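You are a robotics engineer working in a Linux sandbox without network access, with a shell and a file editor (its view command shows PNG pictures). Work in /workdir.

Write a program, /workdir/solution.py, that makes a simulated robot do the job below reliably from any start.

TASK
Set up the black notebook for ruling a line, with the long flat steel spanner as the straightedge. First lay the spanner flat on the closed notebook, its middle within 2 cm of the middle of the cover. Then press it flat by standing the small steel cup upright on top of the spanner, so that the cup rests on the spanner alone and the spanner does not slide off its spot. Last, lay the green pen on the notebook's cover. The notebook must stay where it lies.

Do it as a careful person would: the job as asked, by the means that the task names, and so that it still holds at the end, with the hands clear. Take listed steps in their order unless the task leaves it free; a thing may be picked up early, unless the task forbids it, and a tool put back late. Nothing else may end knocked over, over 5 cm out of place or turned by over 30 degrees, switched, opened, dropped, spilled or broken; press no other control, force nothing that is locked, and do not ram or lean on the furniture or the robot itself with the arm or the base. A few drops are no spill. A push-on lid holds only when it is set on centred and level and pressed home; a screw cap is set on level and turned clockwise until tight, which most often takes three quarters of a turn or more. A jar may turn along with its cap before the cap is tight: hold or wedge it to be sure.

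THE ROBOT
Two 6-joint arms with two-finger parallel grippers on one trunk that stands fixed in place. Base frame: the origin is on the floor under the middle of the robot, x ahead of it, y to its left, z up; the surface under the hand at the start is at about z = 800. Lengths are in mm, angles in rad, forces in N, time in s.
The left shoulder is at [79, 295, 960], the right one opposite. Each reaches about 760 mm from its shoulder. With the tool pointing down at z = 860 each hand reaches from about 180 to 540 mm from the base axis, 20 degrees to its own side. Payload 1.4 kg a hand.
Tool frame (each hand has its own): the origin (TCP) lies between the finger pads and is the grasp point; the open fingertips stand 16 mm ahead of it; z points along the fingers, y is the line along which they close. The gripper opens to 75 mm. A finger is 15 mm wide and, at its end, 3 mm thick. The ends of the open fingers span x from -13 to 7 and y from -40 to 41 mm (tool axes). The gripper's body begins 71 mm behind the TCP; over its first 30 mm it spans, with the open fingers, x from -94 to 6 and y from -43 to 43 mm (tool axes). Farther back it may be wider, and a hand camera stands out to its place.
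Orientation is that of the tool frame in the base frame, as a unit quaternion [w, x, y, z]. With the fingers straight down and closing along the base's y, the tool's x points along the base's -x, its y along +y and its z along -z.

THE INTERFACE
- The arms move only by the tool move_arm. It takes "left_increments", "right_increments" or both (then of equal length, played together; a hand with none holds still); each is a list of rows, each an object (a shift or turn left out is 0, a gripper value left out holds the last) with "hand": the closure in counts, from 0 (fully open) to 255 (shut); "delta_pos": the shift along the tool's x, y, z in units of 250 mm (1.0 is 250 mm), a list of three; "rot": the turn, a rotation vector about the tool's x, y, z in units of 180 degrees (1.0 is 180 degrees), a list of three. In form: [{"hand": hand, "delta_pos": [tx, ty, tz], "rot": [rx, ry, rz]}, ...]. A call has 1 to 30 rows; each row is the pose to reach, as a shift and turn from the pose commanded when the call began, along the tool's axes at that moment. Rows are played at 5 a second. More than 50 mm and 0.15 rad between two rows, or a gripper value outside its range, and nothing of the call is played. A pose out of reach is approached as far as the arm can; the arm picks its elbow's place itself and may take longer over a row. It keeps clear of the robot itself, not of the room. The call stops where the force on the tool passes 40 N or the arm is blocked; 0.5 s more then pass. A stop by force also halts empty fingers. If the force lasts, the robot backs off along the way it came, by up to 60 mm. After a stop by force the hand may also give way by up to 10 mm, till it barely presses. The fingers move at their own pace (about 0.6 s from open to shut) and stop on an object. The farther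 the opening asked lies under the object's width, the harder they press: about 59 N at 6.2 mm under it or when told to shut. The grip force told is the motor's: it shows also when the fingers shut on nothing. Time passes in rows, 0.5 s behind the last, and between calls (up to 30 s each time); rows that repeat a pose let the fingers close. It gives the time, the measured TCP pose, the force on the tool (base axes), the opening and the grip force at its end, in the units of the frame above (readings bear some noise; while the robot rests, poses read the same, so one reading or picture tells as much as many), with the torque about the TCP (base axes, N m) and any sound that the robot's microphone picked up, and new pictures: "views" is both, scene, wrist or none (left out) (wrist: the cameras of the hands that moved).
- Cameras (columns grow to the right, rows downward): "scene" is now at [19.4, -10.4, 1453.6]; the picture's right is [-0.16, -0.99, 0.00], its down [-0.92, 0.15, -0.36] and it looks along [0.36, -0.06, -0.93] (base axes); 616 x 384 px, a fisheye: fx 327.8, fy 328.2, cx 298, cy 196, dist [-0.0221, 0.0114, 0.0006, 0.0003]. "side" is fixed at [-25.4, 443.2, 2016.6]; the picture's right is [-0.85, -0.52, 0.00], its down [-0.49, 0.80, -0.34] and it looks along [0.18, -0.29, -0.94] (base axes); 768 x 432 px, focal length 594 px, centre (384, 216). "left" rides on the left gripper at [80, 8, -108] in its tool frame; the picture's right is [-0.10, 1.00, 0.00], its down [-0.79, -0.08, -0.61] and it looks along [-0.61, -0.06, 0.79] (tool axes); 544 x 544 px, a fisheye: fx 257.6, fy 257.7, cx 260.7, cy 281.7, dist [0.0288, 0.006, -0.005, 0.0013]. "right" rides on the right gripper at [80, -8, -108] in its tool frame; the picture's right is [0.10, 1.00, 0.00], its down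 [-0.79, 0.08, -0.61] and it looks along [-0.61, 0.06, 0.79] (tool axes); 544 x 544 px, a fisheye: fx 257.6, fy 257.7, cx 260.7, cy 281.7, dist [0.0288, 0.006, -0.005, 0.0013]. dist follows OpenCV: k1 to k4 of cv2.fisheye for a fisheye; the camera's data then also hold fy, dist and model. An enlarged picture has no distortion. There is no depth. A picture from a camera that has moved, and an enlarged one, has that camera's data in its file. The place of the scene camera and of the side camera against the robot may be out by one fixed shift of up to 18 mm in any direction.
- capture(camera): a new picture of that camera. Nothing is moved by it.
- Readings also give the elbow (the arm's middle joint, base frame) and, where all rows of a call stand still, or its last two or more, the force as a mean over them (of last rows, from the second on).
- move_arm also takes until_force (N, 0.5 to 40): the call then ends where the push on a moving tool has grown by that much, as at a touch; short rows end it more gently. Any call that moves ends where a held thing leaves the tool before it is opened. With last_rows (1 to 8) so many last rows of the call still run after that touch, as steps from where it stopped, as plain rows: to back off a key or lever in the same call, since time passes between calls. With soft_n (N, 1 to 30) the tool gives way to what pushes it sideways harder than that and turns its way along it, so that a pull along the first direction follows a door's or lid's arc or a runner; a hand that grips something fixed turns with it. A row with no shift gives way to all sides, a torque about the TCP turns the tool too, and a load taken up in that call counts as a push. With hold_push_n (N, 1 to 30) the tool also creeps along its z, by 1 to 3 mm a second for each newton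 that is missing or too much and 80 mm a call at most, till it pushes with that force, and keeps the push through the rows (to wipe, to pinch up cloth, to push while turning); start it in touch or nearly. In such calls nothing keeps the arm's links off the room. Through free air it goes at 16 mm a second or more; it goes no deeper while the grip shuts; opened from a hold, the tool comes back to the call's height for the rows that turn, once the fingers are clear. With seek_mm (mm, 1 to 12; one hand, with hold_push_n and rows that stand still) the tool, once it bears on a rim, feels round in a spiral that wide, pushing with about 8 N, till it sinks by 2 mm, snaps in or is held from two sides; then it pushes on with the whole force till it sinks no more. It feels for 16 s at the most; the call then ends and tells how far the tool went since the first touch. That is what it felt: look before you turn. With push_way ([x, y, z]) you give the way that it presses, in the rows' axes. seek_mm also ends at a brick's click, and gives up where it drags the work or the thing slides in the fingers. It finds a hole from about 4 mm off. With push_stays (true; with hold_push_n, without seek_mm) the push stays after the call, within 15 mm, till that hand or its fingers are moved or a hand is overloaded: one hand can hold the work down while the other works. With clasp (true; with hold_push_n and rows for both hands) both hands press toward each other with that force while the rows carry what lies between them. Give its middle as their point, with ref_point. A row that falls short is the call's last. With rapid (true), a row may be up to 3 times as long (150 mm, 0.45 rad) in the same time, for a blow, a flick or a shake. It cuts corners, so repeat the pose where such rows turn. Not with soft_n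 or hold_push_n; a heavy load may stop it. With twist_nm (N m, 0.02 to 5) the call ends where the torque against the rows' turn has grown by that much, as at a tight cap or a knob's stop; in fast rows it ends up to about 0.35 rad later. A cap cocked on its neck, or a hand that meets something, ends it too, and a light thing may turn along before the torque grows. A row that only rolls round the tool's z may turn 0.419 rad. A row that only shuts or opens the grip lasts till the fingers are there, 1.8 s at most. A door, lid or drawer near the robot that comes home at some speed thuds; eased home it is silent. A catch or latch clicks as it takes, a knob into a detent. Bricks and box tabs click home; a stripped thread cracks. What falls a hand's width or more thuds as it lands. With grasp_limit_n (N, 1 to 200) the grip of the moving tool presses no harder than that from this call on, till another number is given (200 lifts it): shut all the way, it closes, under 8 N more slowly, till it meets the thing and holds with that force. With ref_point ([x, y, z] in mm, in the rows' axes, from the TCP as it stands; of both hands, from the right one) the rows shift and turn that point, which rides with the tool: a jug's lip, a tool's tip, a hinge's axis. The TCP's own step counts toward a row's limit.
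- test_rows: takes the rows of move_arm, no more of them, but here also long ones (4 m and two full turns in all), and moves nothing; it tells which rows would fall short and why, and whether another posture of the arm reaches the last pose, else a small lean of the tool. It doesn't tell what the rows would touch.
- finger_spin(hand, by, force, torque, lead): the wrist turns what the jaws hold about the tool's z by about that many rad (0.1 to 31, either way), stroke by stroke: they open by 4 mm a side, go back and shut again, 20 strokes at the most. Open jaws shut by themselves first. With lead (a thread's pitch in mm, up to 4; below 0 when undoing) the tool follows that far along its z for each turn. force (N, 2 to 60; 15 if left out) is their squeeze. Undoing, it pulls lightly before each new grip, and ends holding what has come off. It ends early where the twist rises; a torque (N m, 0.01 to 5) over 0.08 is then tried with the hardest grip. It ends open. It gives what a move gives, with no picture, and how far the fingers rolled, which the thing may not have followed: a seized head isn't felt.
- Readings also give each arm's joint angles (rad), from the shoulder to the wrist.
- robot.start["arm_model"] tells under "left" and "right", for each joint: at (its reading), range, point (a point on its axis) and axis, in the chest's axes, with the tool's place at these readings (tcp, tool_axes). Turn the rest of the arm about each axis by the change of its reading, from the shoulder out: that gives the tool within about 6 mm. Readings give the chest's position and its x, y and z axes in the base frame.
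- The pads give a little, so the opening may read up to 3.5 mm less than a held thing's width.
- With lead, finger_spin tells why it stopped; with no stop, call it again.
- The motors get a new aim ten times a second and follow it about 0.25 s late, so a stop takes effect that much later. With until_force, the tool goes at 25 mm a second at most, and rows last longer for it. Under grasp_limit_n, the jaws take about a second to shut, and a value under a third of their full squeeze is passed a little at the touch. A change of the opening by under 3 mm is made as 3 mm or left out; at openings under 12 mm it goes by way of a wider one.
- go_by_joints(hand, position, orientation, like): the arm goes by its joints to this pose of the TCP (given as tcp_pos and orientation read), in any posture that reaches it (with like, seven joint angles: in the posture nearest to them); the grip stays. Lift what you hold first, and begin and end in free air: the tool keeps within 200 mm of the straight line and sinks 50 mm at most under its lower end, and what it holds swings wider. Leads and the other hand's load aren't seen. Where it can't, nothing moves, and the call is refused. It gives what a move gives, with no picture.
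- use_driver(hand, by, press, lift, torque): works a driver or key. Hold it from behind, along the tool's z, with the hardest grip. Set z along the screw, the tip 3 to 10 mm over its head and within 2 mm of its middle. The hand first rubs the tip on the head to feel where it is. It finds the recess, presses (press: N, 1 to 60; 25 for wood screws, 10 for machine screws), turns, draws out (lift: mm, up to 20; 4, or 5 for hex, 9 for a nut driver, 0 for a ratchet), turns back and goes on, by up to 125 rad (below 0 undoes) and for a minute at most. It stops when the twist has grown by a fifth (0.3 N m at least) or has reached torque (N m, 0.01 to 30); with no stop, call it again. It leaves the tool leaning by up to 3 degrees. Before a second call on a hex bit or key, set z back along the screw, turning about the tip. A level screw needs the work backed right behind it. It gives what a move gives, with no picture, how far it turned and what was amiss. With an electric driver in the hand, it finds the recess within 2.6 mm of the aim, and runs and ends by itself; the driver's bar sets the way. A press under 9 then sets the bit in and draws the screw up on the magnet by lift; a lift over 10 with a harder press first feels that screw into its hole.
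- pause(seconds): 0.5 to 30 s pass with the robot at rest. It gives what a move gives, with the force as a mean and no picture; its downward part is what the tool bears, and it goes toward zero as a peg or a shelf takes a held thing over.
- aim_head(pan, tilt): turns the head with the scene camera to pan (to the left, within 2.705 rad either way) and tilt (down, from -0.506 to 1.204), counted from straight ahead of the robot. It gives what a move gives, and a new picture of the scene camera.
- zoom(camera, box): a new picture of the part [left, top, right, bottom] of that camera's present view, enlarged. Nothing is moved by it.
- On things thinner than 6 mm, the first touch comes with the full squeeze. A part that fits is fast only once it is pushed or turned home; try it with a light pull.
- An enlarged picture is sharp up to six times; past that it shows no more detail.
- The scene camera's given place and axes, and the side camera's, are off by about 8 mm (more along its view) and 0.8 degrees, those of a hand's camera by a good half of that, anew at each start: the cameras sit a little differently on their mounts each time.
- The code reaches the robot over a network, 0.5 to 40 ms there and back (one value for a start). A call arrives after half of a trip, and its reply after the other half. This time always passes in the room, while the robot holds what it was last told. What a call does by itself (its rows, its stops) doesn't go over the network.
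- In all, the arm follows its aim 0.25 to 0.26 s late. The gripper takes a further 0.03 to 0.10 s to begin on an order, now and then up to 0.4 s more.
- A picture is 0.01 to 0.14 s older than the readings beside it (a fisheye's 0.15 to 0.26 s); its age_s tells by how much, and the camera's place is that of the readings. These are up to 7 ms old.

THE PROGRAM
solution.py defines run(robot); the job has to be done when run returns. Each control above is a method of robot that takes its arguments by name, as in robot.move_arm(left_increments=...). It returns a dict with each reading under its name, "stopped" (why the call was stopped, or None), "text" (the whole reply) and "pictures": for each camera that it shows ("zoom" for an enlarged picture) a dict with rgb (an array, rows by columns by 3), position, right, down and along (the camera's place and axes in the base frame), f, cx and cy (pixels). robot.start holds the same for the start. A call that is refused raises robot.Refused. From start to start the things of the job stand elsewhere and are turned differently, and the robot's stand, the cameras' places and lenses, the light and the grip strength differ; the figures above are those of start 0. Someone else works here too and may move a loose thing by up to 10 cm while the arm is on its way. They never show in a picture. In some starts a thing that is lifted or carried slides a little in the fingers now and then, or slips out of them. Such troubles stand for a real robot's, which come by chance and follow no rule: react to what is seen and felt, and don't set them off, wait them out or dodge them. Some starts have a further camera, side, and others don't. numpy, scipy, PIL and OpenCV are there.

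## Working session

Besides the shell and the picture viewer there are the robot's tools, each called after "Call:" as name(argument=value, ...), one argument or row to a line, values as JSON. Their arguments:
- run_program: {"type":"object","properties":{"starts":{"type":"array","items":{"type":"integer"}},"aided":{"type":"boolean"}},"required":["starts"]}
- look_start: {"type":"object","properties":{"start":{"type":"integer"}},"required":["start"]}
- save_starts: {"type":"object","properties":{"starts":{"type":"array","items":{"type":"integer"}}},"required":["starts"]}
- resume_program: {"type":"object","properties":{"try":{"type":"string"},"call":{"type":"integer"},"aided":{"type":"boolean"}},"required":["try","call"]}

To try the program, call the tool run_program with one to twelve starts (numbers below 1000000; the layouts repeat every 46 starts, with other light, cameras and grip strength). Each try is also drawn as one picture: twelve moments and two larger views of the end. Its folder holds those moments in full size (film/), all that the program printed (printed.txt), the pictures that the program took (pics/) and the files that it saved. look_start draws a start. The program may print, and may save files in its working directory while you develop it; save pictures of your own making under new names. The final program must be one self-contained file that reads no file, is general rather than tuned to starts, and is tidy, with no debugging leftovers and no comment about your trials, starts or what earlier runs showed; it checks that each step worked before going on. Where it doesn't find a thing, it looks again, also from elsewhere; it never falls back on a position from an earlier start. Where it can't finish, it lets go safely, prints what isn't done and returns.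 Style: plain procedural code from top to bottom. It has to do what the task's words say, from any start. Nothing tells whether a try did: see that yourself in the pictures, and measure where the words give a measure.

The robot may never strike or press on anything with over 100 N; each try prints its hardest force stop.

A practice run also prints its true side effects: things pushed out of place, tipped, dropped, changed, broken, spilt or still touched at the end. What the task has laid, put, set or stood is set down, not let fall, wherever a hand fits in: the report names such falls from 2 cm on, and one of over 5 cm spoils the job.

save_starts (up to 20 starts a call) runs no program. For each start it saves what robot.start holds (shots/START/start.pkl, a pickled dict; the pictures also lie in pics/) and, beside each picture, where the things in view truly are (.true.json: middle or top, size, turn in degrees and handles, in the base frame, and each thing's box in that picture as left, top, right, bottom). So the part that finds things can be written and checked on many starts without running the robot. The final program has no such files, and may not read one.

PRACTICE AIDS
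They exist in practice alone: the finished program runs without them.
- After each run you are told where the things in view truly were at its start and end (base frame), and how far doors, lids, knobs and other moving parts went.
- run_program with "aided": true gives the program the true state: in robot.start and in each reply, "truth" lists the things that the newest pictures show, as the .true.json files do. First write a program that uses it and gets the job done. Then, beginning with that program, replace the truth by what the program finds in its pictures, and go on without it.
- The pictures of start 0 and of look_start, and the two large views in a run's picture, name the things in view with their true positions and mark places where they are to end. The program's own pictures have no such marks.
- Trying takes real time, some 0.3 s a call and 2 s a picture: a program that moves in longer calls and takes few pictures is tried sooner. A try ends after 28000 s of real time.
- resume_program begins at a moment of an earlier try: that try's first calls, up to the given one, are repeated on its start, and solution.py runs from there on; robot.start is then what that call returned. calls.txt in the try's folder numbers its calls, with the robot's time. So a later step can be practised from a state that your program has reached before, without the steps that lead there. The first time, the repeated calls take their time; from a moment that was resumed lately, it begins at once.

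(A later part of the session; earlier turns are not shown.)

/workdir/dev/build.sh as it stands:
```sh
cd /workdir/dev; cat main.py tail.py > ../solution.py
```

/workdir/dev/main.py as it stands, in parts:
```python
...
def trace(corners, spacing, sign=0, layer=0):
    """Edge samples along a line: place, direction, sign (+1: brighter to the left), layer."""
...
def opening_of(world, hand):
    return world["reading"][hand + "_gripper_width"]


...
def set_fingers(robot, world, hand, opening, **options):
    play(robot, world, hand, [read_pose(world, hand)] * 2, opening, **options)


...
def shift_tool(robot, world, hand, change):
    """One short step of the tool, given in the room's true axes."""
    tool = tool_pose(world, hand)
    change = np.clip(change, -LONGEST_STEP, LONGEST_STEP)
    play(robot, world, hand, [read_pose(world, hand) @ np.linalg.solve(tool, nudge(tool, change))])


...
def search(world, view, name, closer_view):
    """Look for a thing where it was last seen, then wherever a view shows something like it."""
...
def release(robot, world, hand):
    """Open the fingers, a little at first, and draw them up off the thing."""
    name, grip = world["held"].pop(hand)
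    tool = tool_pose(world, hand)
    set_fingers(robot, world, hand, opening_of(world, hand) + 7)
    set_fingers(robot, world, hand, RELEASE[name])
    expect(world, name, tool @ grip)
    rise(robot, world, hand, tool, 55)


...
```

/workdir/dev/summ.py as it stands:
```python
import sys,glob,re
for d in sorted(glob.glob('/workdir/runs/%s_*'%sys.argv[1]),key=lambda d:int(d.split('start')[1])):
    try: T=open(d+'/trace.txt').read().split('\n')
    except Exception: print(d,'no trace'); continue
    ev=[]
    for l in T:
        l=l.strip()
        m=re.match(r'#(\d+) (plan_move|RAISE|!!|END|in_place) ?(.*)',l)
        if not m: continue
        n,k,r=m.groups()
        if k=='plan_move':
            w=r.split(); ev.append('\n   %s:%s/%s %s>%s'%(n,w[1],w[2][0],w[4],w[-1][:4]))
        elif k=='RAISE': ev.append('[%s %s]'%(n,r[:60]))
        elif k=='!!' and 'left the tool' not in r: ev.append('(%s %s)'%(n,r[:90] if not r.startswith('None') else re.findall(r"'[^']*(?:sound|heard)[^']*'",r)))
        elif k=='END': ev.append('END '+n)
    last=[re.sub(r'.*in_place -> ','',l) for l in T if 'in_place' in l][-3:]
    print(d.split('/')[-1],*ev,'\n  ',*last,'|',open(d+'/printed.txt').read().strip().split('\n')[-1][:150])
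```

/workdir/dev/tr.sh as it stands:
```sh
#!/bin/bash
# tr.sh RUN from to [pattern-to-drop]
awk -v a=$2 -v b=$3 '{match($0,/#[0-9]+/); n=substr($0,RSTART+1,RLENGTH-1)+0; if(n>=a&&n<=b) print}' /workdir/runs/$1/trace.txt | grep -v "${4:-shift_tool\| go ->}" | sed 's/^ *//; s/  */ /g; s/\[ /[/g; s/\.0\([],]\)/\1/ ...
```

Call:
run_program(
  starts=[69,70,72,73,75,76,77,79,80,82],
  aided=true,
)

```text
start 69: the program ran to its end; ended at 195 s after 212 calls; force stops 0; side effects: none; picture: runs/014_start69/film.png
truly, at the start (base frame, mm): spanner middle [354.0, -63.0, 804.0], turned 0.0 degrees; log book middle [411.0, 156.0, 806.0], turned 54.0 degrees; steel sample cup middle [517.0, -20.0, 820.0], turned -90.0 degrees; pen middle [338.0, -187.0, 805.0], turned -50.0 degrees; cup drawer middle [437.0, 94.0, 662.0], slid to 0.0 (shut 0.0, open 400.0); jar lid middle [622.0, 75.0, 859.0], turned -90.0 degrees; sponge middle [637.0, -100.0, 816.0]; jar lid middle [622.0, 160.0, 859.0], turned -90.0 degrees; limestone jar middle [622.0, 75.0, 831.0], turned -90.0 degrees; iron ore jar middle [622.0, 160.0, 831.0], turned -90.0 degrees; vial cap middle [608.0, 252.0, 865.0], turned -90.0 degrees; rejected sample vial middle [608.0, 252.0, 835.0], turned -90.0 degrees; vial cap middle [608.0, 294.0, 865.0], turned -90.0 degrees; dosed sample vial middle [608.0, 294.0, 835.0], turned -90.0 degrees; vial cap middle [608.0, 336.0, 865.0], turned -90.0 degrees
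truly, at the end (base frame, mm): spanner middle [415.0, 161.0, 817.0], turned -35.0 degrees; log book middle [410.0, 155.0, 806.0], turned 54.0 degrees; steel sample cup middle [414.0, 159.0, 839.0], turned -89.0 degrees; pen middle [356.0, 131.0, 817.0], turned -36.0 degrees; dose button middle [579.0, 572.0, 856.0], slid to -0.0 (shut 0.0, open 4.0); grams dial middle [579.0, 628.0, 860.0], turned to 0.0 degrees (shut 0.0, open 100.0); vial cap middle [608.0, 378.0, 865.0], turned -90.0 degrees; vial drawer middle [437.0, 596.0, 662.0], slid to 0.0 (shut 0.0, open 400.0); sample vial middle [608.0, 378.0, 835.0], turned -90.0 degrees; vial cap middle [608.0, 336.0, 865.0], turned -90.0 degrees; doser dial middle [579.0, 692.0, 860.0], turned to 0.0 degrees (shut 0.0, open 135.0); sample vial middle [608.0, 336.0, 835.0], turned -90.0 degrees; vial cap middle [608.0, 294.0, 865.0], turned -90.0 degrees; emergency stop button middle [660.0, 480.0, 874.0], slid to 0.0 (shut 0.0, open 8.0); dosed sample vial middle [608.0, 294.0, 835.0], turned -90.0 degrees; oven switch middle [691.0, -493.0, 1083.0], turned to 0.0 degrees (shut 0.0, open 60.0)
truly, parts that move: cup drawer slides from 0 (shut) to 400 (open) mm: 0 at the start, 0 to 0 on the way, 0 at the end; rear mixer button slides from 0 (shut) to 4 (open) mm: -0 at the start, -0 to -0 on the way, -0 at the end; front mixer button slides from 0 (shut) to 4 (open) mm: -0 at the start, -0 to -0 on the way, -0 at the end; dose button slides from 0 (shut) to 4 (open) mm: -0 at the start, -0 to -0 on the way, -0 at the end; grams dial turns from 0 (shut) to 100 (open) degrees: 0 at the start, 0 to 0 on the way, 0 at the end; vial drawer slides from 0 (shut) to 400 (open) mm: 0 at the start, 0 to 0 on the way, 0 at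 the end; doser dial turns from 0 (shut) to 135 (open) degrees: 0 at the start, 0 to 0 on the way, 0 at the end; emergency stop button slides from 0 (shut) to 8 (open) mm: 0 at the start, 0 to 0 on the way, 0 at the end
The job is done.

start 70: the program ran to its end; ended at 186 s after 193 calls; force stops 0; side effects: none; picture: runs/014_start70/film.png
truly, at the start (base frame, mm): spanner middle [274.0, -73.0, 803.0], turned 0.0 degrees; log book middle [349.0, 195.0, 806.0], turned -156.0 degrees; steel sample cup middle [417.0, -27.0, 820.0], turned 120.0 degrees; pen middle [348.0, -328.0, 805.0], turned -54.0 degrees; jar lid middle [545.0, 75.0, 859.0], turned -90.0 degrees; jar lid middle [545.0, 160.0, 859.0], turned -90.0 degrees; limestone jar middle [545.0, 75.0, 831.0], turned -90.0 degrees; sponge middle [560.0, -100.0, 816.0]; iron ore jar middle [545.0, 160.0, 831.0], turned -90.0 degrees; vial cap middle [531.0, 252.0, 865.0], turned -90.0 degrees; cup drawer middle [387.0, 94.0, 662.0], slid to 0.0 (shut 0.0, open 400.0); rejected sample vial middle [531.0, 252.0, 835.0], turned -90.0 degrees; vial cap middle [531.0, 294.0, 865.0], turned -90.0 degrees; dosed sample vial middle [531.0, 294.0, 835.0], turned -90.0 degrees; sample spoon middle [580.0, -15.0, 807.0], turned 0.0 degrees; vial cap middle [531.0, 336.0, 865.0], turned -90.0 degrees
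truly, at the end (base frame, mm): spanner middle [357.0, 198.0, 817.0], turned -66.0 degrees; log book middle [349.0, 195.0, 806.0], turned -156.0 degrees; steel sample cup middle [359.0, 197.0, 839.0], turned 93.0 degrees; pen middle [310.0, 147.0, 817.0], turned 113.0 degrees; rear mixer button middle [529.0, 476.0, 856.0], slid to -0.0 (shut 0.0, open 4.0); vial cap middle [531.0, 378.0, 865.0], turned -90.0 degrees; dose button middle [529.0, 572.0, 856.0], slid to -0.0 (shut 0.0, open 4.0); vial cap middle [531.0, 336.0, 865.0], turned -90.0 degrees; sample vial middle [531.0, 378.0, 835.0], turned -90.0 degrees; grams dial middle [529.0, 628.0, 860.0], turned to 0.0 degrees (shut 0.0, open 100.0); sample vial middle [531.0, 336.0, 835.0], turned -90.0 degrees; vial cap middle [531.0, 294.0, 865.0], turned -90.0 degrees; dosed sample vial middle [531.0, 294.0, 835.0], turned -90.0 degrees; blank vial middle [573.0, 378.0, 835.0], turned -90.0 degrees; emergency stop button middle [610.0, 480.0, 874.0], slid to 0.0 (shut 0.0, open 8.0); vial cap middle [531.0, 252.0, 865.0], turned -90.0 degrees
truly, parts that move: cup drawer slides from 0 (shut) to 400 (open) mm: 0 at the start, 0 to 0 on the way, 0 at the end; rear mixer button slides from 0 (shut) to 4 (open) mm: -0 at the start, -0 to -0 on the way, -0 at the end; front mixer button slides from 0 (shut) to 4 (open) mm: -0 at the start, -0 to -0 on the way, -0 at the end; dose button slides from 0 (shut) to 4 (open) mm: -0 at the start, -0 to -0 on the way, -0 at the end; grams dial turns from 0 (shut) to 100 (open) degrees: 0 at the start, 0 to 0 on the way, 0 at the end; doser dial turns from 0 (shut) to 135 (open) degrees: 0 at the start, 0 to 0 on the way, 0 at the end; oven switch turns from 0 (shut) to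 60 (open) degrees: 0 at the start, 0 to 0 on the way, 0 at the end; oven temperature dial turns from 0 (shut) to 270 (open) degrees: 0 at the start, 0 to 0 on the way, 0 at the end
The job is done.

start 72: the program ran to its end; ended at 267 s after 285 calls; force stops 0; side effects: none; picture: runs/014_start72/film.png
truly, at the start (base frame, mm): spanner middle [283.0, -60.0, 804.0], turned 0.0 degrees; log book middle [332.0, 259.0, 806.0], turned -8.0 degrees; steel sample cup middle [436.0, 35.0, 820.0], turned 172.0 degrees; pen middle [394.0, -255.0, 805.0], turned 108.0 degrees; jar lid middle [515.0, 111.0, 859.0], turned -90.0 degrees; sponge middle [530.0, -64.0, 816.0]; limestone jar middle [515.0, 111.0, 831.0], turned -90.0 degrees; jar lid middle [515.0, 196.0, 859.0], turned -90.0 degrees; iron ore jar middle [515.0, 196.0, 831.0], turned -90.0 degrees; vial cap middle [501.0, 288.0, 865.0], turned -90.0 degrees; rejected sample vial middle [501.0, 288.0, 835.0], turned -90.0 degrees; cup drawer middle [387.0, 94.0, 662.0], slid to 0.0 (shut 0.0, open 400.0); vial cap middle [501.0, 330.0, 865.0], turned -90.0 degrees; sample spoon middle [550.0, 21.0, 807.0], turned 0.0 degrees; dosed sample vial middle [501.0, 330.0, 835.0], turned -90.0 degrees; vial cap middle [501.0, 372.0, 865.0], turned -90.0 degrees
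truly, at the end (base frame, mm): spanner middle [335.0, 259.0, 817.0], turned 83.0 degrees; log book middle [331.0, 259.0, 806.0], turned -8.0 degrees; steel sample cup middle [337.0, 258.0, 839.0], turned -106.0 degrees; pen middle [276.0, 234.0, 818.0], turned -98.0 degrees; vial cap middle [501.0, 414.0, 865.0], turned -90.0 degrees; vial cap middle [501.0, 372.0, 865.0], turned -90.0 degrees; sample vial middle [501.0, 414.0, 835.0], turned -90.0 degrees; rear mixer button middle [529.0, 476.0, 856.0], slid to -0.0 (shut 0.0, open 4.0); front mixer button middle [529.0, 524.0, 856.0], slid to -0.0 (shut 0.0, open 4.0); sample vial middle [501.0, 372.0, 835.0], turned -90.0 degrees; vial cap middle [501.0, 330.0, 865.0], turned -90.0 degrees; dose button middle [529.0, 572.0, 856.0], slid to -0.0 (shut 0.0, open 4.0); dosed sample vial middle [501.0, 330.0, 835.0], turned -90.0 degrees; vial cap middle [501.0, 288.0, 865.0], turned -90.0 degrees; blank vial middle [543.0, 414.0, 835.0], turned -90.0 degrees; grams dial middle [529.0, 628.0, 860.0], turned to 0.0 degrees (shut 0.0, open 100.0)
truly, parts that move: cup drawer slides from 0 (shut) to 400 (open) mm: 0 at the start, 0 to 0 on the way, 0 at the end; rear mixer button slides from 0 (shut) to 4 (open) mm: -0 at the start, -0 to -0 on the way, -0 at the end; front mixer button slides from 0 (shut) to 4 (open) mm: -0 at the start, -0 to -0 on the way, -0 at the end; dose button slides from 0 (shut) to 4 (open) mm: -0 at the start, -0 to -0 on the way, -0 at the end; grams dial turns from 0 (shut) to 100 (open) degrees: 0 at the start, 0 to 0 on the way, 0 at the end; oven switch turns from 0 (shut) to 60 (open) degrees: 0 at the start, 0 to 0 on the way, 0 at the end; oven temperature dial turns from 0 (shut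) to 270 (open) degrees: 0 at the start, 0 to 0 on the way, 0 at the end; record drawer slides from 0 (shut) to 400 (open) mm: 0 at the start, 0 to 0 on the way, 0 at the end
the cup has been moved
The job is done.

start 73: the program ran to its end; ended at 266 s after 286 calls; force stops 0; side effects: none; picture: runs/014_start73/film.png
truly, at the start (base frame, mm): spanner middle [360.0, -135.0, 804.0], turned 0.0 degrees; log book middle [365.0, 243.0, 806.0], turned 58.0 degrees; steel sample cup middle [454.0, -36.0, 820.0], turned 123.0 degrees; pen middle [384.0, -274.0, 805.0], turned 92.0 degrees; jar lid middle [548.0, 75.0, 859.0], turned -90.0 degrees; limestone jar middle [548.0, 75.0, 831.0], turned -90.0 degrees; jar lid middle [548.0, 160.0, 859.0], turned -90.0 degrees; iron ore jar middle [548.0, 160.0, 831.0], turned -90.0 degrees; sponge middle [563.0, -100.0, 816.0]; vial cap middle [534.0, 252.0, 865.0], turned -90.0 degrees; oven door middle [636.0, -321.0, 1144.0], turned to 0.0 degrees (shut 0.0, open 110.0); cup drawer middle [387.0, 94.0, 662.0], slid to 0.0 (shut 0.0, open 400.0); rejected sample vial middle [534.0, 252.0, 835.0], turned -90.0 degrees; vial cap middle [534.0, 294.0, 865.0], turned -90.0 degrees; sample spoon middle [583.0, -15.0, 807.0], turned 0.0 degrees; dosed sample vial middle [534.0, 294.0, 835.0], turned -90.0 degrees
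truly, at the end (base frame, mm): spanner middle [367.0, 249.0, 817.0], turned -31.0 degrees; log book middle [365.0, 243.0, 806.0], turned 58.0 degrees; steel sample cup middle [367.0, 247.0, 839.0], turned 94.0 degrees; pen middle [316.0, 212.0, 817.0], turned -32.0 degrees; rear mixer button middle [529.0, 476.0, 856.0], slid to -0.0 (shut 0.0, open 4.0); front mixer button middle [529.0, 524.0, 856.0], slid to -0.0 (shut 0.0, open 4.0); vial cap middle [534.0, 378.0, 865.0], turned -90.0 degrees; dose button middle [529.0, 572.0, 856.0], slid to -0.0 (shut 0.0, open 4.0); vial cap middle [534.0, 336.0, 865.0], turned -90.0 degrees; sample vial middle [534.0, 378.0, 835.0], turned -90.0 degrees; grams dial middle [529.0, 628.0, 860.0], turned to 0.0 degrees (shut 0.0, open 100.0); sample vial middle [534.0, 336.0, 835.0], turned -90.0 degrees; vial cap middle [534.0, 294.0, 865.0], turned -90.0 degrees; dosed sample vial middle [534.0, 294.0, 835.0], turned -90.0 degrees; blank vial middle [576.0, 378.0, 835.0], turned -90.0 degrees; emergency stop button middle [610.0, 480.0, 874.0], slid to 0.0 (shut 0.0, open 8.0)
truly, parts that move: oven door turns from 0 (shut) to 110 (open) degrees: 0 at the start, 0 to 0 on the way, 0 at the end; cup drawer slides from 0 (shut) to 400 (open) mm: 0 at the start, 0 to 0 on the way, 0 at the end; rear mixer button slides from 0 (shut) to 4 (open) mm: -0 at the start, -0 to -0 on the way, -0 at the end; front mixer button slides from 0 (shut) to 4 (open) mm: -0 at the start, -0 to -0 on the way, -0 at the end; dose button slides from 0 (shut) to 4 (open) mm: -0 at the start, -0 to -0 on the way, -0 at the end; grams dial turns from 0 (shut) to 100 (open) degrees: 0 at the start, 0 to 0 on the way, 0 at the end; emergency stop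 button slides from 0 (shut) to 8 (open) mm: 0 at the start, 0 to 0 on the way, 0 at the end; oven switch turns from 0 (shut) to 60 (open) degrees: 0 at the start, 0 to 0 on the way, 0 at the end
the cup has been moved
The job is done.

start 75: the program ran to its end; ended at 248 s after 266 calls; force stops 0; side effects: none; picture: runs/014_start75/film.png
truly, at the start (base frame, mm): spanner middle [381.0, -87.0, 804.0], turned 0.0 degrees; log book middle [412.0, 255.0, 806.0], turned 53.0 degrees; steel sample cup middle [486.0, -15.0, 820.0], turned 57.0 degrees; pen middle [372.0, -248.0, 805.0], turned -110.0 degrees; cup drawer middle [437.0, 94.0, 662.0], slid to 0.0 (shut 0.0, open 400.0); sponge middle [658.0, -100.0, 816.0]; oven door middle [686.0, -321.0, 1144.0], turned to 0.0 degrees (shut 0.0, open 110.0); jar lid middle [643.0, 75.0, 859.0], turned -90.0 degrees; jar lid middle [643.0, 160.0, 859.0], turned -90.0 degrees; limestone jar middle [643.0, 75.0, 831.0], turned -90.0 degrees; iron ore jar middle [643.0, 160.0, 831.0], turned -90.0 degrees; vial cap middle [629.0, 252.0, 865.0], turned -90.0 degrees; rejected sample vial middle [629.0, 252.0, 835.0], turned -90.0 degrees; vial cap middle [629.0, 294.0, 865.0], turned -90.0 degrees
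truly, at the end (base frame, mm): spanner middle [413.0, 261.0, 817.0], turned -36.0 degrees; log book middle [412.0, 255.0, 806.0], turned 53.0 degrees; steel sample cup middle [414.0, 261.0, 839.0], turned 82.0 degrees; pen middle [400.0, 204.0, 817.0], turned 143.0 degrees; grams dial middle [579.0, 628.0, 860.0], turned to 0.0 degrees (shut 0.0, open 100.0); vial drawer middle [437.0, 596.0, 662.0], slid to 0.0 (shut 0.0, open 400.0); vial cap middle [629.0, 378.0, 865.0], turned -90.0 degrees; doser dial middle [579.0, 692.0, 860.0], turned to 0.0 degrees (shut 0.0, open 135.0); vial cap middle [629.0, 336.0, 865.0], turned -90.0 degrees; sample vial middle [629.0, 378.0, 835.0], turned -90.0 degrees; emergency stop button middle [660.0, 480.0, 874.0], slid to 0.0 (shut 0.0, open 8.0); oven switch middle [691.0, -493.0, 1083.0], turned to 0.0 degrees (shut 0.0, open 60.0); sample vial middle [629.0, 336.0, 835.0], turned -90.0 degrees; vial cap middle [629.0, 294.0, 865.0], turned -90.0 degrees
truly, parts that move: cup drawer slides from 0 (shut) to 400 (open) mm: 0 at the start, 0 to 0 on the way, 0 at the end; oven door turns from 0 (shut) to 110 (open) degrees: 0 at the start, 0 to 0 on the way, 0 at the end; rear mixer button slides from 0 (shut) to 4 (open) mm: -0 at the start, -0 to -0 on the way, -0 at the end; front mixer button slides from 0 (shut) to 4 (open) mm: -0 at the start, -0 to -0 on the way, -0 at the end; dose button slides from 0 (shut) to 4 (open) mm: -0 at the start, -0 to -0 on the way, -0 at the end; grams dial turns from 0 (shut) to 100 (open) degrees: 0 at the start, 0 to 0 on the way, 0 at the end; vial drawer slides from 0 (shut) to 400 (open) mm: 0 at the start, 0 to 0 on the way, 0 at the end; doser dial turns from 0 (shut) to 135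 (open) degrees: 0 at the start, 0 to 0 on the way, 0 at the end
The job is done.

start 76: the program ran to its end; ended at 242 s after 259 calls; force stops 0; side effects: none; picture: runs/014_start76/film.png
truly, at the start (base frame, mm): spanner middle [343.0, -30.0, 804.0], turned 0.0 degrees; log book middle [349.0, 238.0, 806.0], turned 86.0 degrees; steel sample cup middle [435.0, 87.0, 820.0], turned -150.0 degrees; pen middle [335.0, -276.0, 805.0], turned 153.0 degrees; jar lid middle [540.0, 125.0, 859.0], turned -90.0 degrees; jar lid middle [540.0, 210.0, 859.0], turned -90.0 degrees; limestone jar middle [540.0, 125.0, 831.0], turned -90.0 degrees; iron ore jar middle [540.0, 210.0, 831.0], turned -90.0 degrees; vial cap middle [526.0, 302.0, 865.0], turned -90.0 degrees; sponge middle [555.0, -50.0, 816.0]; rejected sample vial middle [526.0, 302.0, 835.0], turned -90.0 degrees; vial cap middle [526.0, 344.0, 865.0], turned -90.0 degrees; dosed sample vial middle [526.0, 344.0, 835.0], turned -90.0 degrees; sample spoon middle [575.0, 35.0, 807.0], turned 0.0 degrees; cup drawer middle [437.0, 144.0, 662.0], slid to 0.0 (shut 0.0, open 400.0); vial cap middle [526.0, 386.0, 865.0], turned -90.0 degrees
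truly, at the end (base frame, mm): spanner middle [349.0, 230.0, 817.0], turned -2.0 degrees; log book middle [349.0, 232.0, 806.0], turned 87.0 degrees; steel sample cup middle [351.0, 228.0, 839.0], turned -150.0 degrees; pen middle [322.0, 288.0, 818.0], turned 177.0 degrees; vial cap middle [526.0, 428.0, 865.0], turned -90.0 degrees; vial cap middle [526.0, 386.0, 865.0], turned -90.0 degrees; sample vial middle [526.0, 428.0, 835.0], turned -90.0 degrees; vial cap middle [526.0, 344.0, 865.0], turned -90.0 degrees; sample vial middle [526.0, 386.0, 835.0], turned -90.0 degrees; dosed sample vial middle [526.0, 344.0, 835.0], turned -90.0 degrees; vial cap middle [526.0, 302.0, 865.0], turned -90.0 degrees; blank vial middle [568.0, 428.0, 835.0], turned -90.0 degrees; small vial rack middle [547.0, 365.0, 821.0], turned -90.0 degrees; rear mixer button middle [579.0, 526.0, 856.0], slid to -0.0 (shut 0.0, open 4.0); blank vial middle [568.0, 386.0, 835.0], turned -90.0 degrees; front mixer button middle [579.0, 574.0, 856.0], slid to -0.0 (shut 0.0, open 4.0)
truly, parts that move: cup drawer slides from 0 (shut) to 400 (open) mm: 0 at the start, 0 to 0 on the way, 0 at the end; rear mixer button slides from 0 (shut) to 4 (open) mm: -0 at the start, -0 to -0 on the way, -0 at the end; bench scale tare button slides from 0 (shut) to 2 (open) mm: -0 at the start, -0 to -0 on the way, -0 at the end; record drawer slides from 0 (shut) to 400 (open) mm: 0 at the start, 0 to 0 on the way, 0 at the end; front mixer button slides from 0 (shut) to 4 (open) mm: -0 at the start, -0 to -0 on the way, -0 at the end
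The job is done.

start 77: the program ran to its end; ended at 260 s after 288 calls; force stops 0; side effects: none; picture: runs/014_start77/film.png
truly, at the start (base frame, mm): spanner middle [284.0, -63.0, 804.0], turned 0.0 degrees; log book middle [365.0, 188.0, 806.0], turned 114.0 degrees; steel sample cup middle [456.0, -2.0, 820.0], turned 67.0 degrees; pen middle [395.0, -272.0, 805.0], turned 74.0 degrees; jar lid middle [559.0, 75.0, 859.0], turned -90.0 degrees; sponge middle [574.0, -100.0, 816.0]; jar lid middle [559.0, 160.0, 859.0], turned -90.0 degrees; limestone jar middle [559.0, 75.0, 831.0], turned -90.0 degrees; iron ore jar middle [559.0, 160.0, 831.0], turned -90.0 degrees; vial cap middle [545.0, 252.0, 865.0], turned -90.0 degrees; oven door middle [636.0, -321.0, 1144.0], turned to 0.0 degrees (shut 0.0, open 110.0); cup drawer middle [387.0, 94.0, 662.0], slid to 0.0 (shut 0.0, open 400.0); rejected sample vial middle [545.0, 252.0, 835.0], turned -90.0 degrees; vial cap middle [545.0, 294.0, 865.0], turned -90.0 degrees; dosed sample vial middle [545.0, 294.0, 835.0], turned -90.0 degrees; sample spoon middle [594.0, -15.0, 807.0], turned 0.0 degrees
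truly, at the end (base frame, mm): spanner middle [366.0, 182.0, 817.0], turned 24.0 degrees; log book middle [365.0, 188.0, 806.0], turned 114.0 degrees; steel sample cup middle [369.0, 181.0, 839.0], turned 92.0 degrees; pen middle [363.0, 247.0, 818.0], turned 25.0 degrees; rear mixer button middle [529.0, 476.0, 856.0], slid to -0.0 (shut 0.0, open 4.0); front mixer button middle [529.0, 524.0, 856.0], slid to -0.0 (shut 0.0, open 4.0); dose button middle [529.0, 572.0, 856.0], slid to -0.0 (shut 0.0, open 4.0); vial cap middle [545.0, 378.0, 865.0], turned -90.0 degrees; grams dial middle [529.0, 628.0, 860.0], turned to 0.0 degrees (shut 0.0, open 100.0); vial cap middle [545.0, 336.0, 865.0], turned -90.0 degrees; sample vial middle [545.0, 378.0, 835.0], turned -90.0 degrees; sample vial middle [545.0, 336.0, 835.0], turned -90.0 degrees; vial cap middle [545.0, 294.0, 865.0], turned -90.0 degrees; emergency stop button middle [610.0, 480.0, 874.0], slid to 0.0 (shut 0.0, open 8.0); doser dial middle [529.0, 692.0, 860.0], turned to 0.0 degrees (shut 0.0, open 135.0); dosed sample vial middle [545.0, 294.0, 835.0], turned -90.0 degrees
truly, parts that move: oven door turns from 0 (shut) to 110 (open) degrees: 0 at the start, 0 to 0 on the way, 0 at the end; cup drawer slides from 0 (shut) to 400 (open) mm: 0 at the start, 0 to 0 on the way, 0 at the end; rear mixer button slides from 0 (shut) to 4 (open) mm: -0 at the start, -0 to -0 on the way, -0 at the end; front mixer button slides from 0 (shut) to 4 (open) mm: -0 at the start, -0 to -0 on the way, -0 at the end; dose button slides from 0 (shut) to 4 (open) mm: -0 at the start, -0 to -0 on the way, -0 at the end; grams dial turns from 0 (shut) to 100 (open) degrees: 0 at the start, 0 to 0 on the way, 0 at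 the end; doser dial turns from 0 (shut) to 135 (open) degrees: 0 at the start, 0 to 0 on the way, 0 at the end; emergency stop button slides from 0 (shut) to 8 (open) mm: 0 at the start, 0 to 0 on the way, 0 at the end
The job is done.

start 79: the program ran to its end; ended at 190 s after 199 calls; force stops 0; side effects: none; picture: runs/014_start79/film.png
truly, at the start (base frame, mm): spanner middle [377.0, -129.0, 804.0], turned 0.0 degrees; log book middle [353.0, 145.0, 806.0], turned -126.0 degrees; steel sample cup middle [423.0, -42.0, 820.0], turned 161.0 degrees; pen middle [456.0, -258.0, 805.0], turned 160.0 degrees; jar lid middle [540.0, 25.0, 859.0], turned -90.0 degrees; jar lid middle [540.0, 110.0, 859.0], turned -90.0 degrees; sponge middle [555.0, -150.0, 816.0]; limestone jar middle [540.0, 25.0, 831.0], turned -90.0 degrees; iron ore jar middle [540.0, 110.0, 831.0], turned -90.0 degrees; vial cap middle [526.0, 202.0, 865.0], turned -90.0 degrees; rejected sample vial middle [526.0, 202.0, 835.0], turned -90.0 degrees; vial cap middle [526.0, 244.0, 865.0], turned -90.0 degrees; dosed sample vial middle [526.0, 244.0, 835.0], turned -90.0 degrees; cup drawer middle [437.0, 44.0, 662.0], slid to 0.0 (shut 0.0, open 400.0); vial cap middle [526.0, 286.0, 865.0], turned -90.0 degrees; sample spoon middle [575.0, -65.0, 807.0], turned 0.0 degrees
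truly, at the end (base frame, mm): spanner middle [356.0, 151.0, 817.0], turned -35.0 degrees; log book middle [353.0, 144.0, 806.0], turned -126.0 degrees; steel sample cup middle [355.0, 150.0, 839.0], turned 165.0 degrees; pen middle [337.0, 88.0, 818.0], turned 144.0 degrees; vial cap middle [526.0, 328.0, 865.0], turned -90.0 degrees; sample vial middle [526.0, 328.0, 835.0], turned -90.0 degrees; vial cap middle [526.0, 286.0, 865.0], turned -90.0 degrees; grams dial middle [579.0, 578.0, 860.0], turned to 0.0 degrees (shut 0.0, open 100.0); sample vial middle [526.0, 286.0, 835.0], turned -90.0 degrees; vial cap middle [526.0, 244.0, 865.0], turned -90.0 degrees; blank vial middle [568.0, 328.0, 835.0], turned -90.0 degrees; vial drawer middle [437.0, 546.0, 662.0], slid to 0.0 (shut 0.0, open 400.0); doser dial middle [579.0, 642.0, 860.0], turned to 0.0 degrees (shut 0.0, open 135.0); dosed sample vial middle [526.0, 244.0, 835.0], turned -90.0 degrees; small vial rack middle [547.0, 265.0, 821.0], turned -90.0 degrees; blank vial middle [568.0, 286.0, 835.0], turned -90.0 degrees
truly, parts that move: cup drawer slides from 0 (shut) to 400 (open) mm: 0 at the start, 0 to 0 on the way, 0 at the end; front mixer button slides from 0 (shut) to 4 (open) mm: -0 at the start, -0 to -0 on the way, -0 at the end; dose button slides from 0 (shut) to 4 (open) mm: -0 at the start, -0 to -0 on the way, -0 at the end; rear mixer button slides from 0 (shut) to 4 (open) mm: -0 at the start, -0 to -0 on the way, -0 at the end; grams dial turns from 0 (shut) to 100 (open) degrees: 0 at the start, 0 to 0 on the way, 0 at the end; vial drawer slides from 0 (shut) to 400 (open) mm: 0 at the start, 0 to 0 on the way, 0 at the end; doser dial turns from 0 (shut) to 135 (open) degrees: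 0 at the start, 0 to 0 on the way, 0 at the end; bench scale tare button slides from 0 (shut) to 2 (open) mm: -0 at the start, -0 to -0 on the way, -0 at the end
The job is done.

start 80: the program ran to its end; ended at 253 s after 271 calls; force stops 0; side effects: none; picture: runs/014_start80/film.png
truly, at the start (base frame, mm): spanner middle [345.0, -91.0, 804.0], turned 0.0 degrees; log book middle [430.0, 195.0, 806.0], turned 92.0 degrees; steel sample cup middle [439.0, -9.0, 820.0], turned 96.0 degrees; pen middle [524.0, -266.0, 805.0], turned 46.0 degrees; jar lid middle [611.0, 75.0, 859.0], turned -90.0 degrees; sponge middle [626.0, -100.0, 816.0]; cup drawer middle [437.0, 94.0, 662.0], slid to 0.0 (shut 0.0, open 400.0); jar lid middle [611.0, 160.0, 859.0], turned -90.0 degrees; limestone jar middle [611.0, 75.0, 831.0], turned -90.0 degrees; iron ore jar middle [611.0, 160.0, 831.0], turned -90.0 degrees; vial cap middle [597.0, 252.0, 865.0], turned -90.0 degrees; rejected sample vial middle [597.0, 252.0, 835.0], turned -90.0 degrees; vial cap middle [597.0, 294.0, 865.0], turned -90.0 degrees; dosed sample vial middle [597.0, 294.0, 835.0], turned -90.0 degrees; sample spoon middle [646.0, -15.0, 807.0], turned 0.0 degrees; vial cap middle [597.0, 336.0, 865.0], turned -90.0 degrees
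truly, at the end (base frame, mm): spanner middle [431.0, 192.0, 817.0], turned 3.0 degrees; log book middle [430.0, 195.0, 806.0], turned 92.0 degrees; steel sample cup middle [432.0, 193.0, 839.0], turned 134.0 degrees; pen middle [402.0, 248.0, 817.0], turned 2.0 degrees; rear mixer button middle [579.0, 476.0, 856.0], slid to -0.0 (shut 0.0, open 4.0); front mixer button middle [579.0, 524.0, 856.0], slid to -0.0 (shut 0.0, open 4.0); dose button middle [579.0, 572.0, 856.0], slid to -0.0 (shut 0.0, open 4.0); vial cap middle [597.0, 378.0, 865.0], turned -90.0 degrees; grams dial middle [579.0, 628.0, 860.0], turned to 0.0 degrees (shut 0.0, open 100.0); vial cap middle [597.0, 336.0, 865.0], turned -90.0 degrees; sample vial middle [597.0, 378.0, 835.0], turned -90.0 degrees; vial drawer middle [437.0, 596.0, 662.0], slid to 0.0 (shut 0.0, open 400.0); vial cap middle [597.0, 294.0, 865.0], turned -90.0 degrees; doser dial middle [579.0, 692.0, 860.0], turned to 0.0 degrees (shut 0.0, open 135.0); dosed sample vial middle [597.0, 294.0, 835.0], turned -90.0 degrees; emergency stop button middle [660.0, 480.0, 874.0], slid to 0.0 (shut 0.0, open 8.0)
truly, parts that move: cup drawer slides from 0 (shut) to 400 (open) mm: 0 at the start, 0 to 0 on the way, 0 at the end; rear mixer button slides from 0 (shut) to 4 (open) mm: -0 at the start, -0 to -0 on the way, -0 at the end; front mixer button slides from 0 (shut) to 4 (open) mm: -0 at the start, -0 to -0 on the way, -0 at the end; dose button slides from 0 (shut) to 4 (open) mm: -0 at the start, -0 to -0 on the way, -0 at the end; grams dial turns from 0 (shut) to 100 (open) degrees: 0 at the start, 0 to 0 on the way, 0 at the end; vial drawer slides from 0 (shut) to 400 (open) mm: 0 at the start, 0 to 0 on the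 way, 0 at the end; doser dial turns from 0 (shut) to 135 (open) degrees: 0 at the start, 0 to 0 on the way, 0 at the end; record drawer slides from 0 (shut) to 400 (open) mm: 0 at the start, 0 to 0 on the way, 0 at the end
The job is done.

start 82: the program ran to its end; ended at 230 s after 233 calls; force stops 0; side effects: none; picture: runs/014_start82/film.png
truly, at the start (base frame, mm): spanner middle [382.0, -92.0, 804.0], turned 0.0 degrees; log book middle [343.0, 178.0, 806.0], turned -29.0 degrees; steel sample cup middle [431.0, -38.0, 820.0], turned 89.0 degrees; pen middle [375.0, -263.0, 805.0], turned 28.0 degrees; jar lid middle [537.0, 75.0, 859.0], turned -90.0 degrees; jar lid middle [537.0, 160.0, 859.0], turned -90.0 degrees; sponge middle [552.0, -100.0, 816.0]; limestone jar middle [537.0, 75.0, 831.0], turned -90.0 degrees; iron ore jar middle [537.0, 160.0, 831.0], turned -90.0 degrees; vial cap middle [523.0, 252.0, 865.0], turned -90.0 degrees; rejected sample vial middle [523.0, 252.0, 835.0], turned -90.0 degrees; vial cap middle [523.0, 294.0, 865.0], turned -90.0 degrees; dosed sample vial middle [523.0, 294.0, 835.0], turned -90.0 degrees; cup drawer middle [437.0, 94.0, 662.0], slid to 0.0 (shut 0.0, open 400.0); sample spoon middle [572.0, -15.0, 807.0], turned 0.0 degrees; vial cap middle [523.0, 336.0, 865.0], turned -90.0 degrees
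truly, at the end (base frame, mm): spanner middle [346.0, 173.0, 817.0], turned 62.0 degrees; log book middle [343.0, 178.0, 806.0], turned -29.0 degrees; steel sample cup middle [346.0, 171.0, 839.0], turned -173.0 degrees; pen middle [282.0, 176.0, 818.0], turned 62.0 degrees; vial cap middle [523.0, 378.0, 865.0], turned -90.0 degrees; sample vial middle [523.0, 378.0, 835.0], turned -90.0 degrees; vial cap middle [523.0, 336.0, 865.0], turned -90.0 degrees; sample vial middle [523.0, 336.0, 835.0], turned -90.0 degrees; vial cap middle [523.0, 294.0, 865.0], turned -90.0 degrees; rear mixer button middle [579.0, 476.0, 856.0], slid to -0.0 (shut 0.0, open 4.0); front mixer button middle [579.0, 524.0, 856.0], slid to -0.0 (shut 0.0, open 4.0); dose button middle [579.0, 572.0, 856.0], slid to -0.0 (shut 0.0, open 4.0); dosed sample vial middle [523.0, 294.0, 835.0], turned -90.0 degrees; blank vial middle [565.0, 378.0, 835.0], turned -90.0 degrees; vial cap middle [523.0, 252.0, 865.0], turned -90.0 degrees; small vial rack middle [544.0, 315.0, 821.0], turned -90.0 degrees
truly, parts that move: cup drawer slides from 0 (shut) to 400 (open) mm: 0 at the start, 0 to 0 on the way, 0 at the end; rear mixer button slides from 0 (shut) to 4 (open) mm: -0 at the start, -0 to -0 on the way, -0 at the end; front mixer button slides from 0 (shut) to 4 (open) mm: -0 at the start, -0 to -0 on the way, -0 at the end; dose button slides from 0 (shut) to 4 (open) mm: -0 at the start, -0 to -0 on the way, -0 at the end; oven switch turns from 0 (shut) to 60 (open) degrees: 0 at the start, 0 to 0 on the way, 0 at the end; bench scale tare button slides from 0 (shut) to 2 (open) mm: -0 at the start, -0 to -0 on the way, -0 at the end
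the spanner has been moved
The job is done.
```

```bash
cd /workdir/dev; cat > nb.py <<'E'
import sys,glob,re
for d in sorted(sum((glob.glob('/workdir/runs/%s_*'%a) for a in sys.argv[1:]),[])):
    last=None; out=[]; step=''; n0=0
    for l in open(d+'/trace.txt'):
        m=re.search(r'#(\d+) (pick_up|set_down) (\w+)',l)
        if m and m[2]=='pick_up': step=m[3]
        m=re.search(r'#(\d+) sight -> \w+ notebook .*truth\[([\d.]+), ([-\d.]+), [\d.]+\] yaw (\S+)',l)
        if m:
            p=tuple(map(float,m.groups()[1:]))
            if last and max(abs(a-b) for a,b in zip(p,last))>=2: out.append('%s #%s-%s d=%s'%(step,n0,m[1],[a-b for a,b in zip(p,last)]))
            last=p; n0=m[1]
    if out: print(d.split('/')[-1],*out)
E
python nb.py 009 010 011 012 013 014; python summ.py 014 | grep -A6 "start76"
```

```text
009_start0 spanner #58-69 d=[-2.0, 3.0, 0.0]
009_start12 spanner #122-133 d=[-2.0, 1.0, 0.0] pen #333-344 d=[-2.0, 0.0, 0.0]
011_start14 spanner #56-67 d=[0.0, -4.0, 0.0]
011_start15 spanner #57-67 d=[-2.0, 1.0, 0.0]
011_start18 spanner #60-71 d=[-1.0, -2.0, 0.0]
011_start9 pen #343-354 d=[-1.0, -3.0, 0.0]
014_start76 spanner #55-66 d=[0.0, -2.0, 1.0] pen #245-256 d=[0.0, -4.0, 0.0]
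014_start76 
   8:spanner/l 0.15>note 
   69:cup/l 0.15>span 
   133:pen/r 0.15>None 
   197:pen/l 0.15>note END 259 
   spanner True [-6.4  0.5  3.7] cup True [ 1.3 -0.4  2.5] pen True [49.1 28.9  5.1] | The job is done.
014_start77 
```

```bash
cd /workdir/dev; ./tr.sh 014_start76 238 256 "sight.*left \(cup\|spanner\|pen\)" | cut -c1-140; echo; ./tr.sh 011_start14 48 66 "sight.*left \(cup\|spanner\|pen\)" | cut -c1-140;  echo; ./tr.sh 011_start9 337 352 "sight.*left \(cup\|spanner\|pen\)" | cut -c1-140
```

```text
#238 shift_tool -> . [0.7 0.1 -3. ] at [316.6 295.4 835.5] F[-1. -0.3 2.4]
#239 shift_tool -> . [0.7 0.2 -3. ] at [317.2 295.5 832.6] F[0.4 -0.3 1.6]
#240 shift_tool -> . [0.2 0.1 -3. ] at [318.6 295.2 830.3] F[-1.5 1.3 0.8]
#241 shift_tool -> . [-0.8 0.3 -3. ] at [318.1 295.9 827.5] F[2.6 -0.4 2.2]
#242 shift_tool -> . [-0.4 -0.2 -3. ] at [318.2 296. 827.1] F[-0.2 0.1 4.9]
#243 shift_tool -> . [-0. -0. -3.] at [318.5 295.8 826.9] F[-0.1 1.1 7.7]
#244 shift_tool -> . [0. 0. 7.7] at [318.5 295.9 827.4] F[2. 0.7 0.9]
#244 lower -> True floor -30 miss[0.9 0.3 -3.8 0. -0.1 -0. ] F[2. 0.7 0.9] t=231.1
#245 find_grip -> True 0.97 pos[0.5 -0.2 12.8] up[-8.7 -0. -56.6] w 8.8 err[-3.7 2.5 -2.4] truth[323, 294, 817] tilt 48
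#245 sight -> left notebook 0.83 [341.9 243. 812.6 -0. 0.3] err[-7.3 3.5 2.1] truth[349, 236, 806] yaw 87.0 tilt 0
#245 look -> held rel [-0.2 0.3 57.3 51.8 24. 1.8]
#245 release left
#246 set_fingers -> 16: 15.7 0.1N
#247 set_fingers -> 27: 26.6 0.0N
#248 shift_tool -> . [0.1 -1.5 6. ] at [314.1 296.2 828.2] F[1.5 -0.5 -2.8]
#249 shift_tool -> . [3.5 -0.1 6. ] at [316.9 296. 833.6] F[-1.2 0.4 -2.4]
#250 shift_tool -> . [1.6 0. 6. ] at [318.2 296.1 838.8] F[-0.4 0.6 -2.9]
#251 shift_tool -> . [0.6 -0.1 6. ] at [318.7 296. 844.5] F[0.4 0.6 -2.9]
#252 go -> left [319.1 296. 882.2] miss[1.3 -0.9 0.7 0.1 -0.2 -0.2] F[-1.1 0.1 -1.9] t=238.4
#252 survey t=238.4
#253 go -> left [320.4 295.1 890.6] miss[-0.8 0.7 -0.9 -0.1 0.1 0.1] F[1.7 -0.1 -2.6] t=239.1
#254 go -> left [250. 480. 1000.] miss[-0.7 -2.1 3.8 0.1 -0.9 -0.1] F[-2.7 -3.3 -3.2] t=241.3
#256 sight -> head notebook 0.87 [342.4 239.8 812.4 -0. 0.1] err[-6.8 4.3 1.9] truth[349, 232, 806] yaw 87.0 tilt 0

#48 shift_tool -> . [0.1 -0.3 -3. ] at [280.8 247.4 836. ] F[0.2 -0.6 0.5]
#49 shift_tool -> . [-0.5 -0.3 -3. ] at [279.5 248.4 833.5] F[0.1 -0.6 0.7]
#50 shift_tool -> . [0.3 -1.1 -3. ] at [280.2 247.7 830.1] F[0.3 -0.2 0.8]
#51 shift_tool -> . [-0.2 -0.5 -3. ] at [280.3 247.1 827.6] F[0.5 0.1 1. ]
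#52 shift_tool -> . [-0.2 -0.1 -3. ] at [279.9 246.9 826.3] F[0. -0.5 4. ]
#53 shift_tool -> . [0.1 0. -3. ] at [279.9 246.7 825.9] F[-2.1 0.5 6.7]
#54 shift_tool -> . [0. 0. -3.] at [280.1 246.6 825.8] F[-2.6 0.1 10.3]
#55 shift_tool -> . [0. 0. 7.1] at [280.2 246.7 826.4] F[-1.1 0.3 3.9]
#55 lower -> True floor -30 miss[0.2 -0.2 -3.1 -0. -0.1 -0.1] F[-1.1 0.3 3.9] t=53.4
#56 find_grip -> True 1.00 pos[2. 0.2 13. ] up[-8.3 -0.1 -56.7] w 12.6 err[-16.2 1.5 -3.3] truth[297, 247, 817] tilt 1
#56 sight -> left notebook 0.84 [281. 255. 812.6 -0.1 -0.2] err[-16.2 0.5 2.1] truth[297, 251, 806] yaw 85.0 tilt 0
#56 look -> held rel [-0.2 0.1 57.3 -7.8 -0.6 2.3]
#56 release left
#57 set_fingers -> 20: 19.5 0.1N
#58 set_fingers -> 34: 34.6 0.0N
#59 shift_tool -> . [-0.5 -1. 6. ] at [279.3 249.2 829. ] F[0.5 0.7 -1.4]
#60 shift_tool -> . [1.2 -1.6 6. ] at [278.7 247.8 832.6] F[-0.4 -0.6 -2.6]
#61 shift_tool -> . [1.6 -0.5 6. ] at [280.9 246.5 839. ] F[1.2 0.5 -2.4]
#62 shift_tool -> . [0. 0.4 6. ] at [280.4 247. 845.1] F[0.3 -0.2 -3.5]
#63 go -> left [281. 247. 883.1] miss[-1.4 0.9 -0.4 -0. 0.4 0.2] F[0.3 -0.8 -3.7] t=61.0
#63 survey t=61.0
#64 go -> left [279.6 247.9 903.6] miss[2.2 -1.1 0.5 -0.1 -0.2 -0.1] F[1.5 -0.1 -2.3] t=61.7
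#65 go -> left [250. 480. 1000.] miss[-1.3 -3.1 2.3 -0. -1.3 -0.4] F[-5.1 -3.3 -4.5] t=64.0

#337 shift_tool -> . [0.1 -0.1 -3. ] at [420. 202.6 830.3] F[0.5 -0.7 1.6]
#338 shift_tool -> . [0.2 -0.5 -3. ] at [420.2 202.2 827.4] F[0.3 -0.2 2.3]
#339 shift_tool -> . [0. -0.2 -3. ] at [420.2 201.9 826.3] F[0.6 0.9 3.2]
#340 shift_tool -> . [0. 0. -3.] at [420.1 202.5 826.1] F[1.2 0.1 5.8]
#341 shift_tool -> . [0. -0. -3.] at [420.1 201.9 825.8] F[1.2 -0.3 7.4]
#342 shift_tool -> . [0. 0. 7.2] at [420.1 202. 826.3] F[0.5 0.3 3.7]
#342 lower -> True floor -30 miss[-0.2 0.1 -7.2 0.1 0.2 0.1] F[0.5 0.3 3.7] t=344.1
#343 find_grip -> False 0.55 pos[2. -0.3 15.1] up[-8.7 0. -56.6] w 8.8 err[-6.3 -5.8 -7.4] truth[427, 210, 819] tilt 40
#343 sight -> left notebook 0.78 [423.2 141.3 812.8 0.1 0.5] err[-7.6 -3.5 2.3] truth[432, 148, 806] yaw -112.0 tilt 0
#343 look -> held rel [0.1 -0.3 57.3 -56.3 -25.8 -1.5]
#343 release left
#344 set_fingers -> 16: 15.8 0.1N
#345 set_fingers -> 27: 26.8 0.0N
#346 shift_tool -> . [-1. -0.8 6. ] at [421.2 204.1 827.4] F[4.8 -1.6 0.9]
#347 shift_tool -> . [-0.9 -0.5 6. ] at [414.7 204.1 827.9] F[-3.6 0.7 -1.3]
#348 shift_tool -> . [3.7 -0.5 6. ] at [417.5 202.9 832.3] F[4.2 -0.3 -1.7]
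#349 shift_tool -> . [1.7 0.3 6. ] at [419.4 202.6 838.9] F[1.8 -0.4 -1. ]
#350 shift_tool -> . [0.4 0.6 6. ] at [418.5 203.1 842.2] F[0.4 0.7 -2.2]
#351 go -> left [420. 203.4 881.7] miss[0.3 -0.5 2.7 -0.1 -0.1 0.1] F[2.7 -0.1 -2. ] t=352.8
#351 survey t=352.8
#352 go -> left [250. 480. 1000.] miss[-0.6 -2.9 2.8 0.3 -1.2 0.4] F[-3.2 -4.7 -3.3] t=355.7
```

```bash
cd /workdir/dev; python - <<'E'
s=open('main.py').read()
def rep(a,b):
    global s
    assert s.count(a)==1,(s.count(a),a); s=s.replace(a,b)
rep('''    """Open the fingers, a little at first, and draw them up off the thing."""
''','''    """Open the fingers and draw them up. Tips that bear on the cover lift before they open wide."""
''')
rep('''    set_fingers(robot, world, hand, opening_of(world, hand) + 7)
''','''    set_fingers(robot, world, hand, opening_of(world, hand) + 7)
    if name != "cup":
        shift_tool(robot, world, hand, np.r_[0, 0, 6, 0, 0, 0])
''')
open('main.py','w').write(s)
E
awk 'length>100{print FNR": "length}' main.py; sh build.sh
```

```text
(no output)
```

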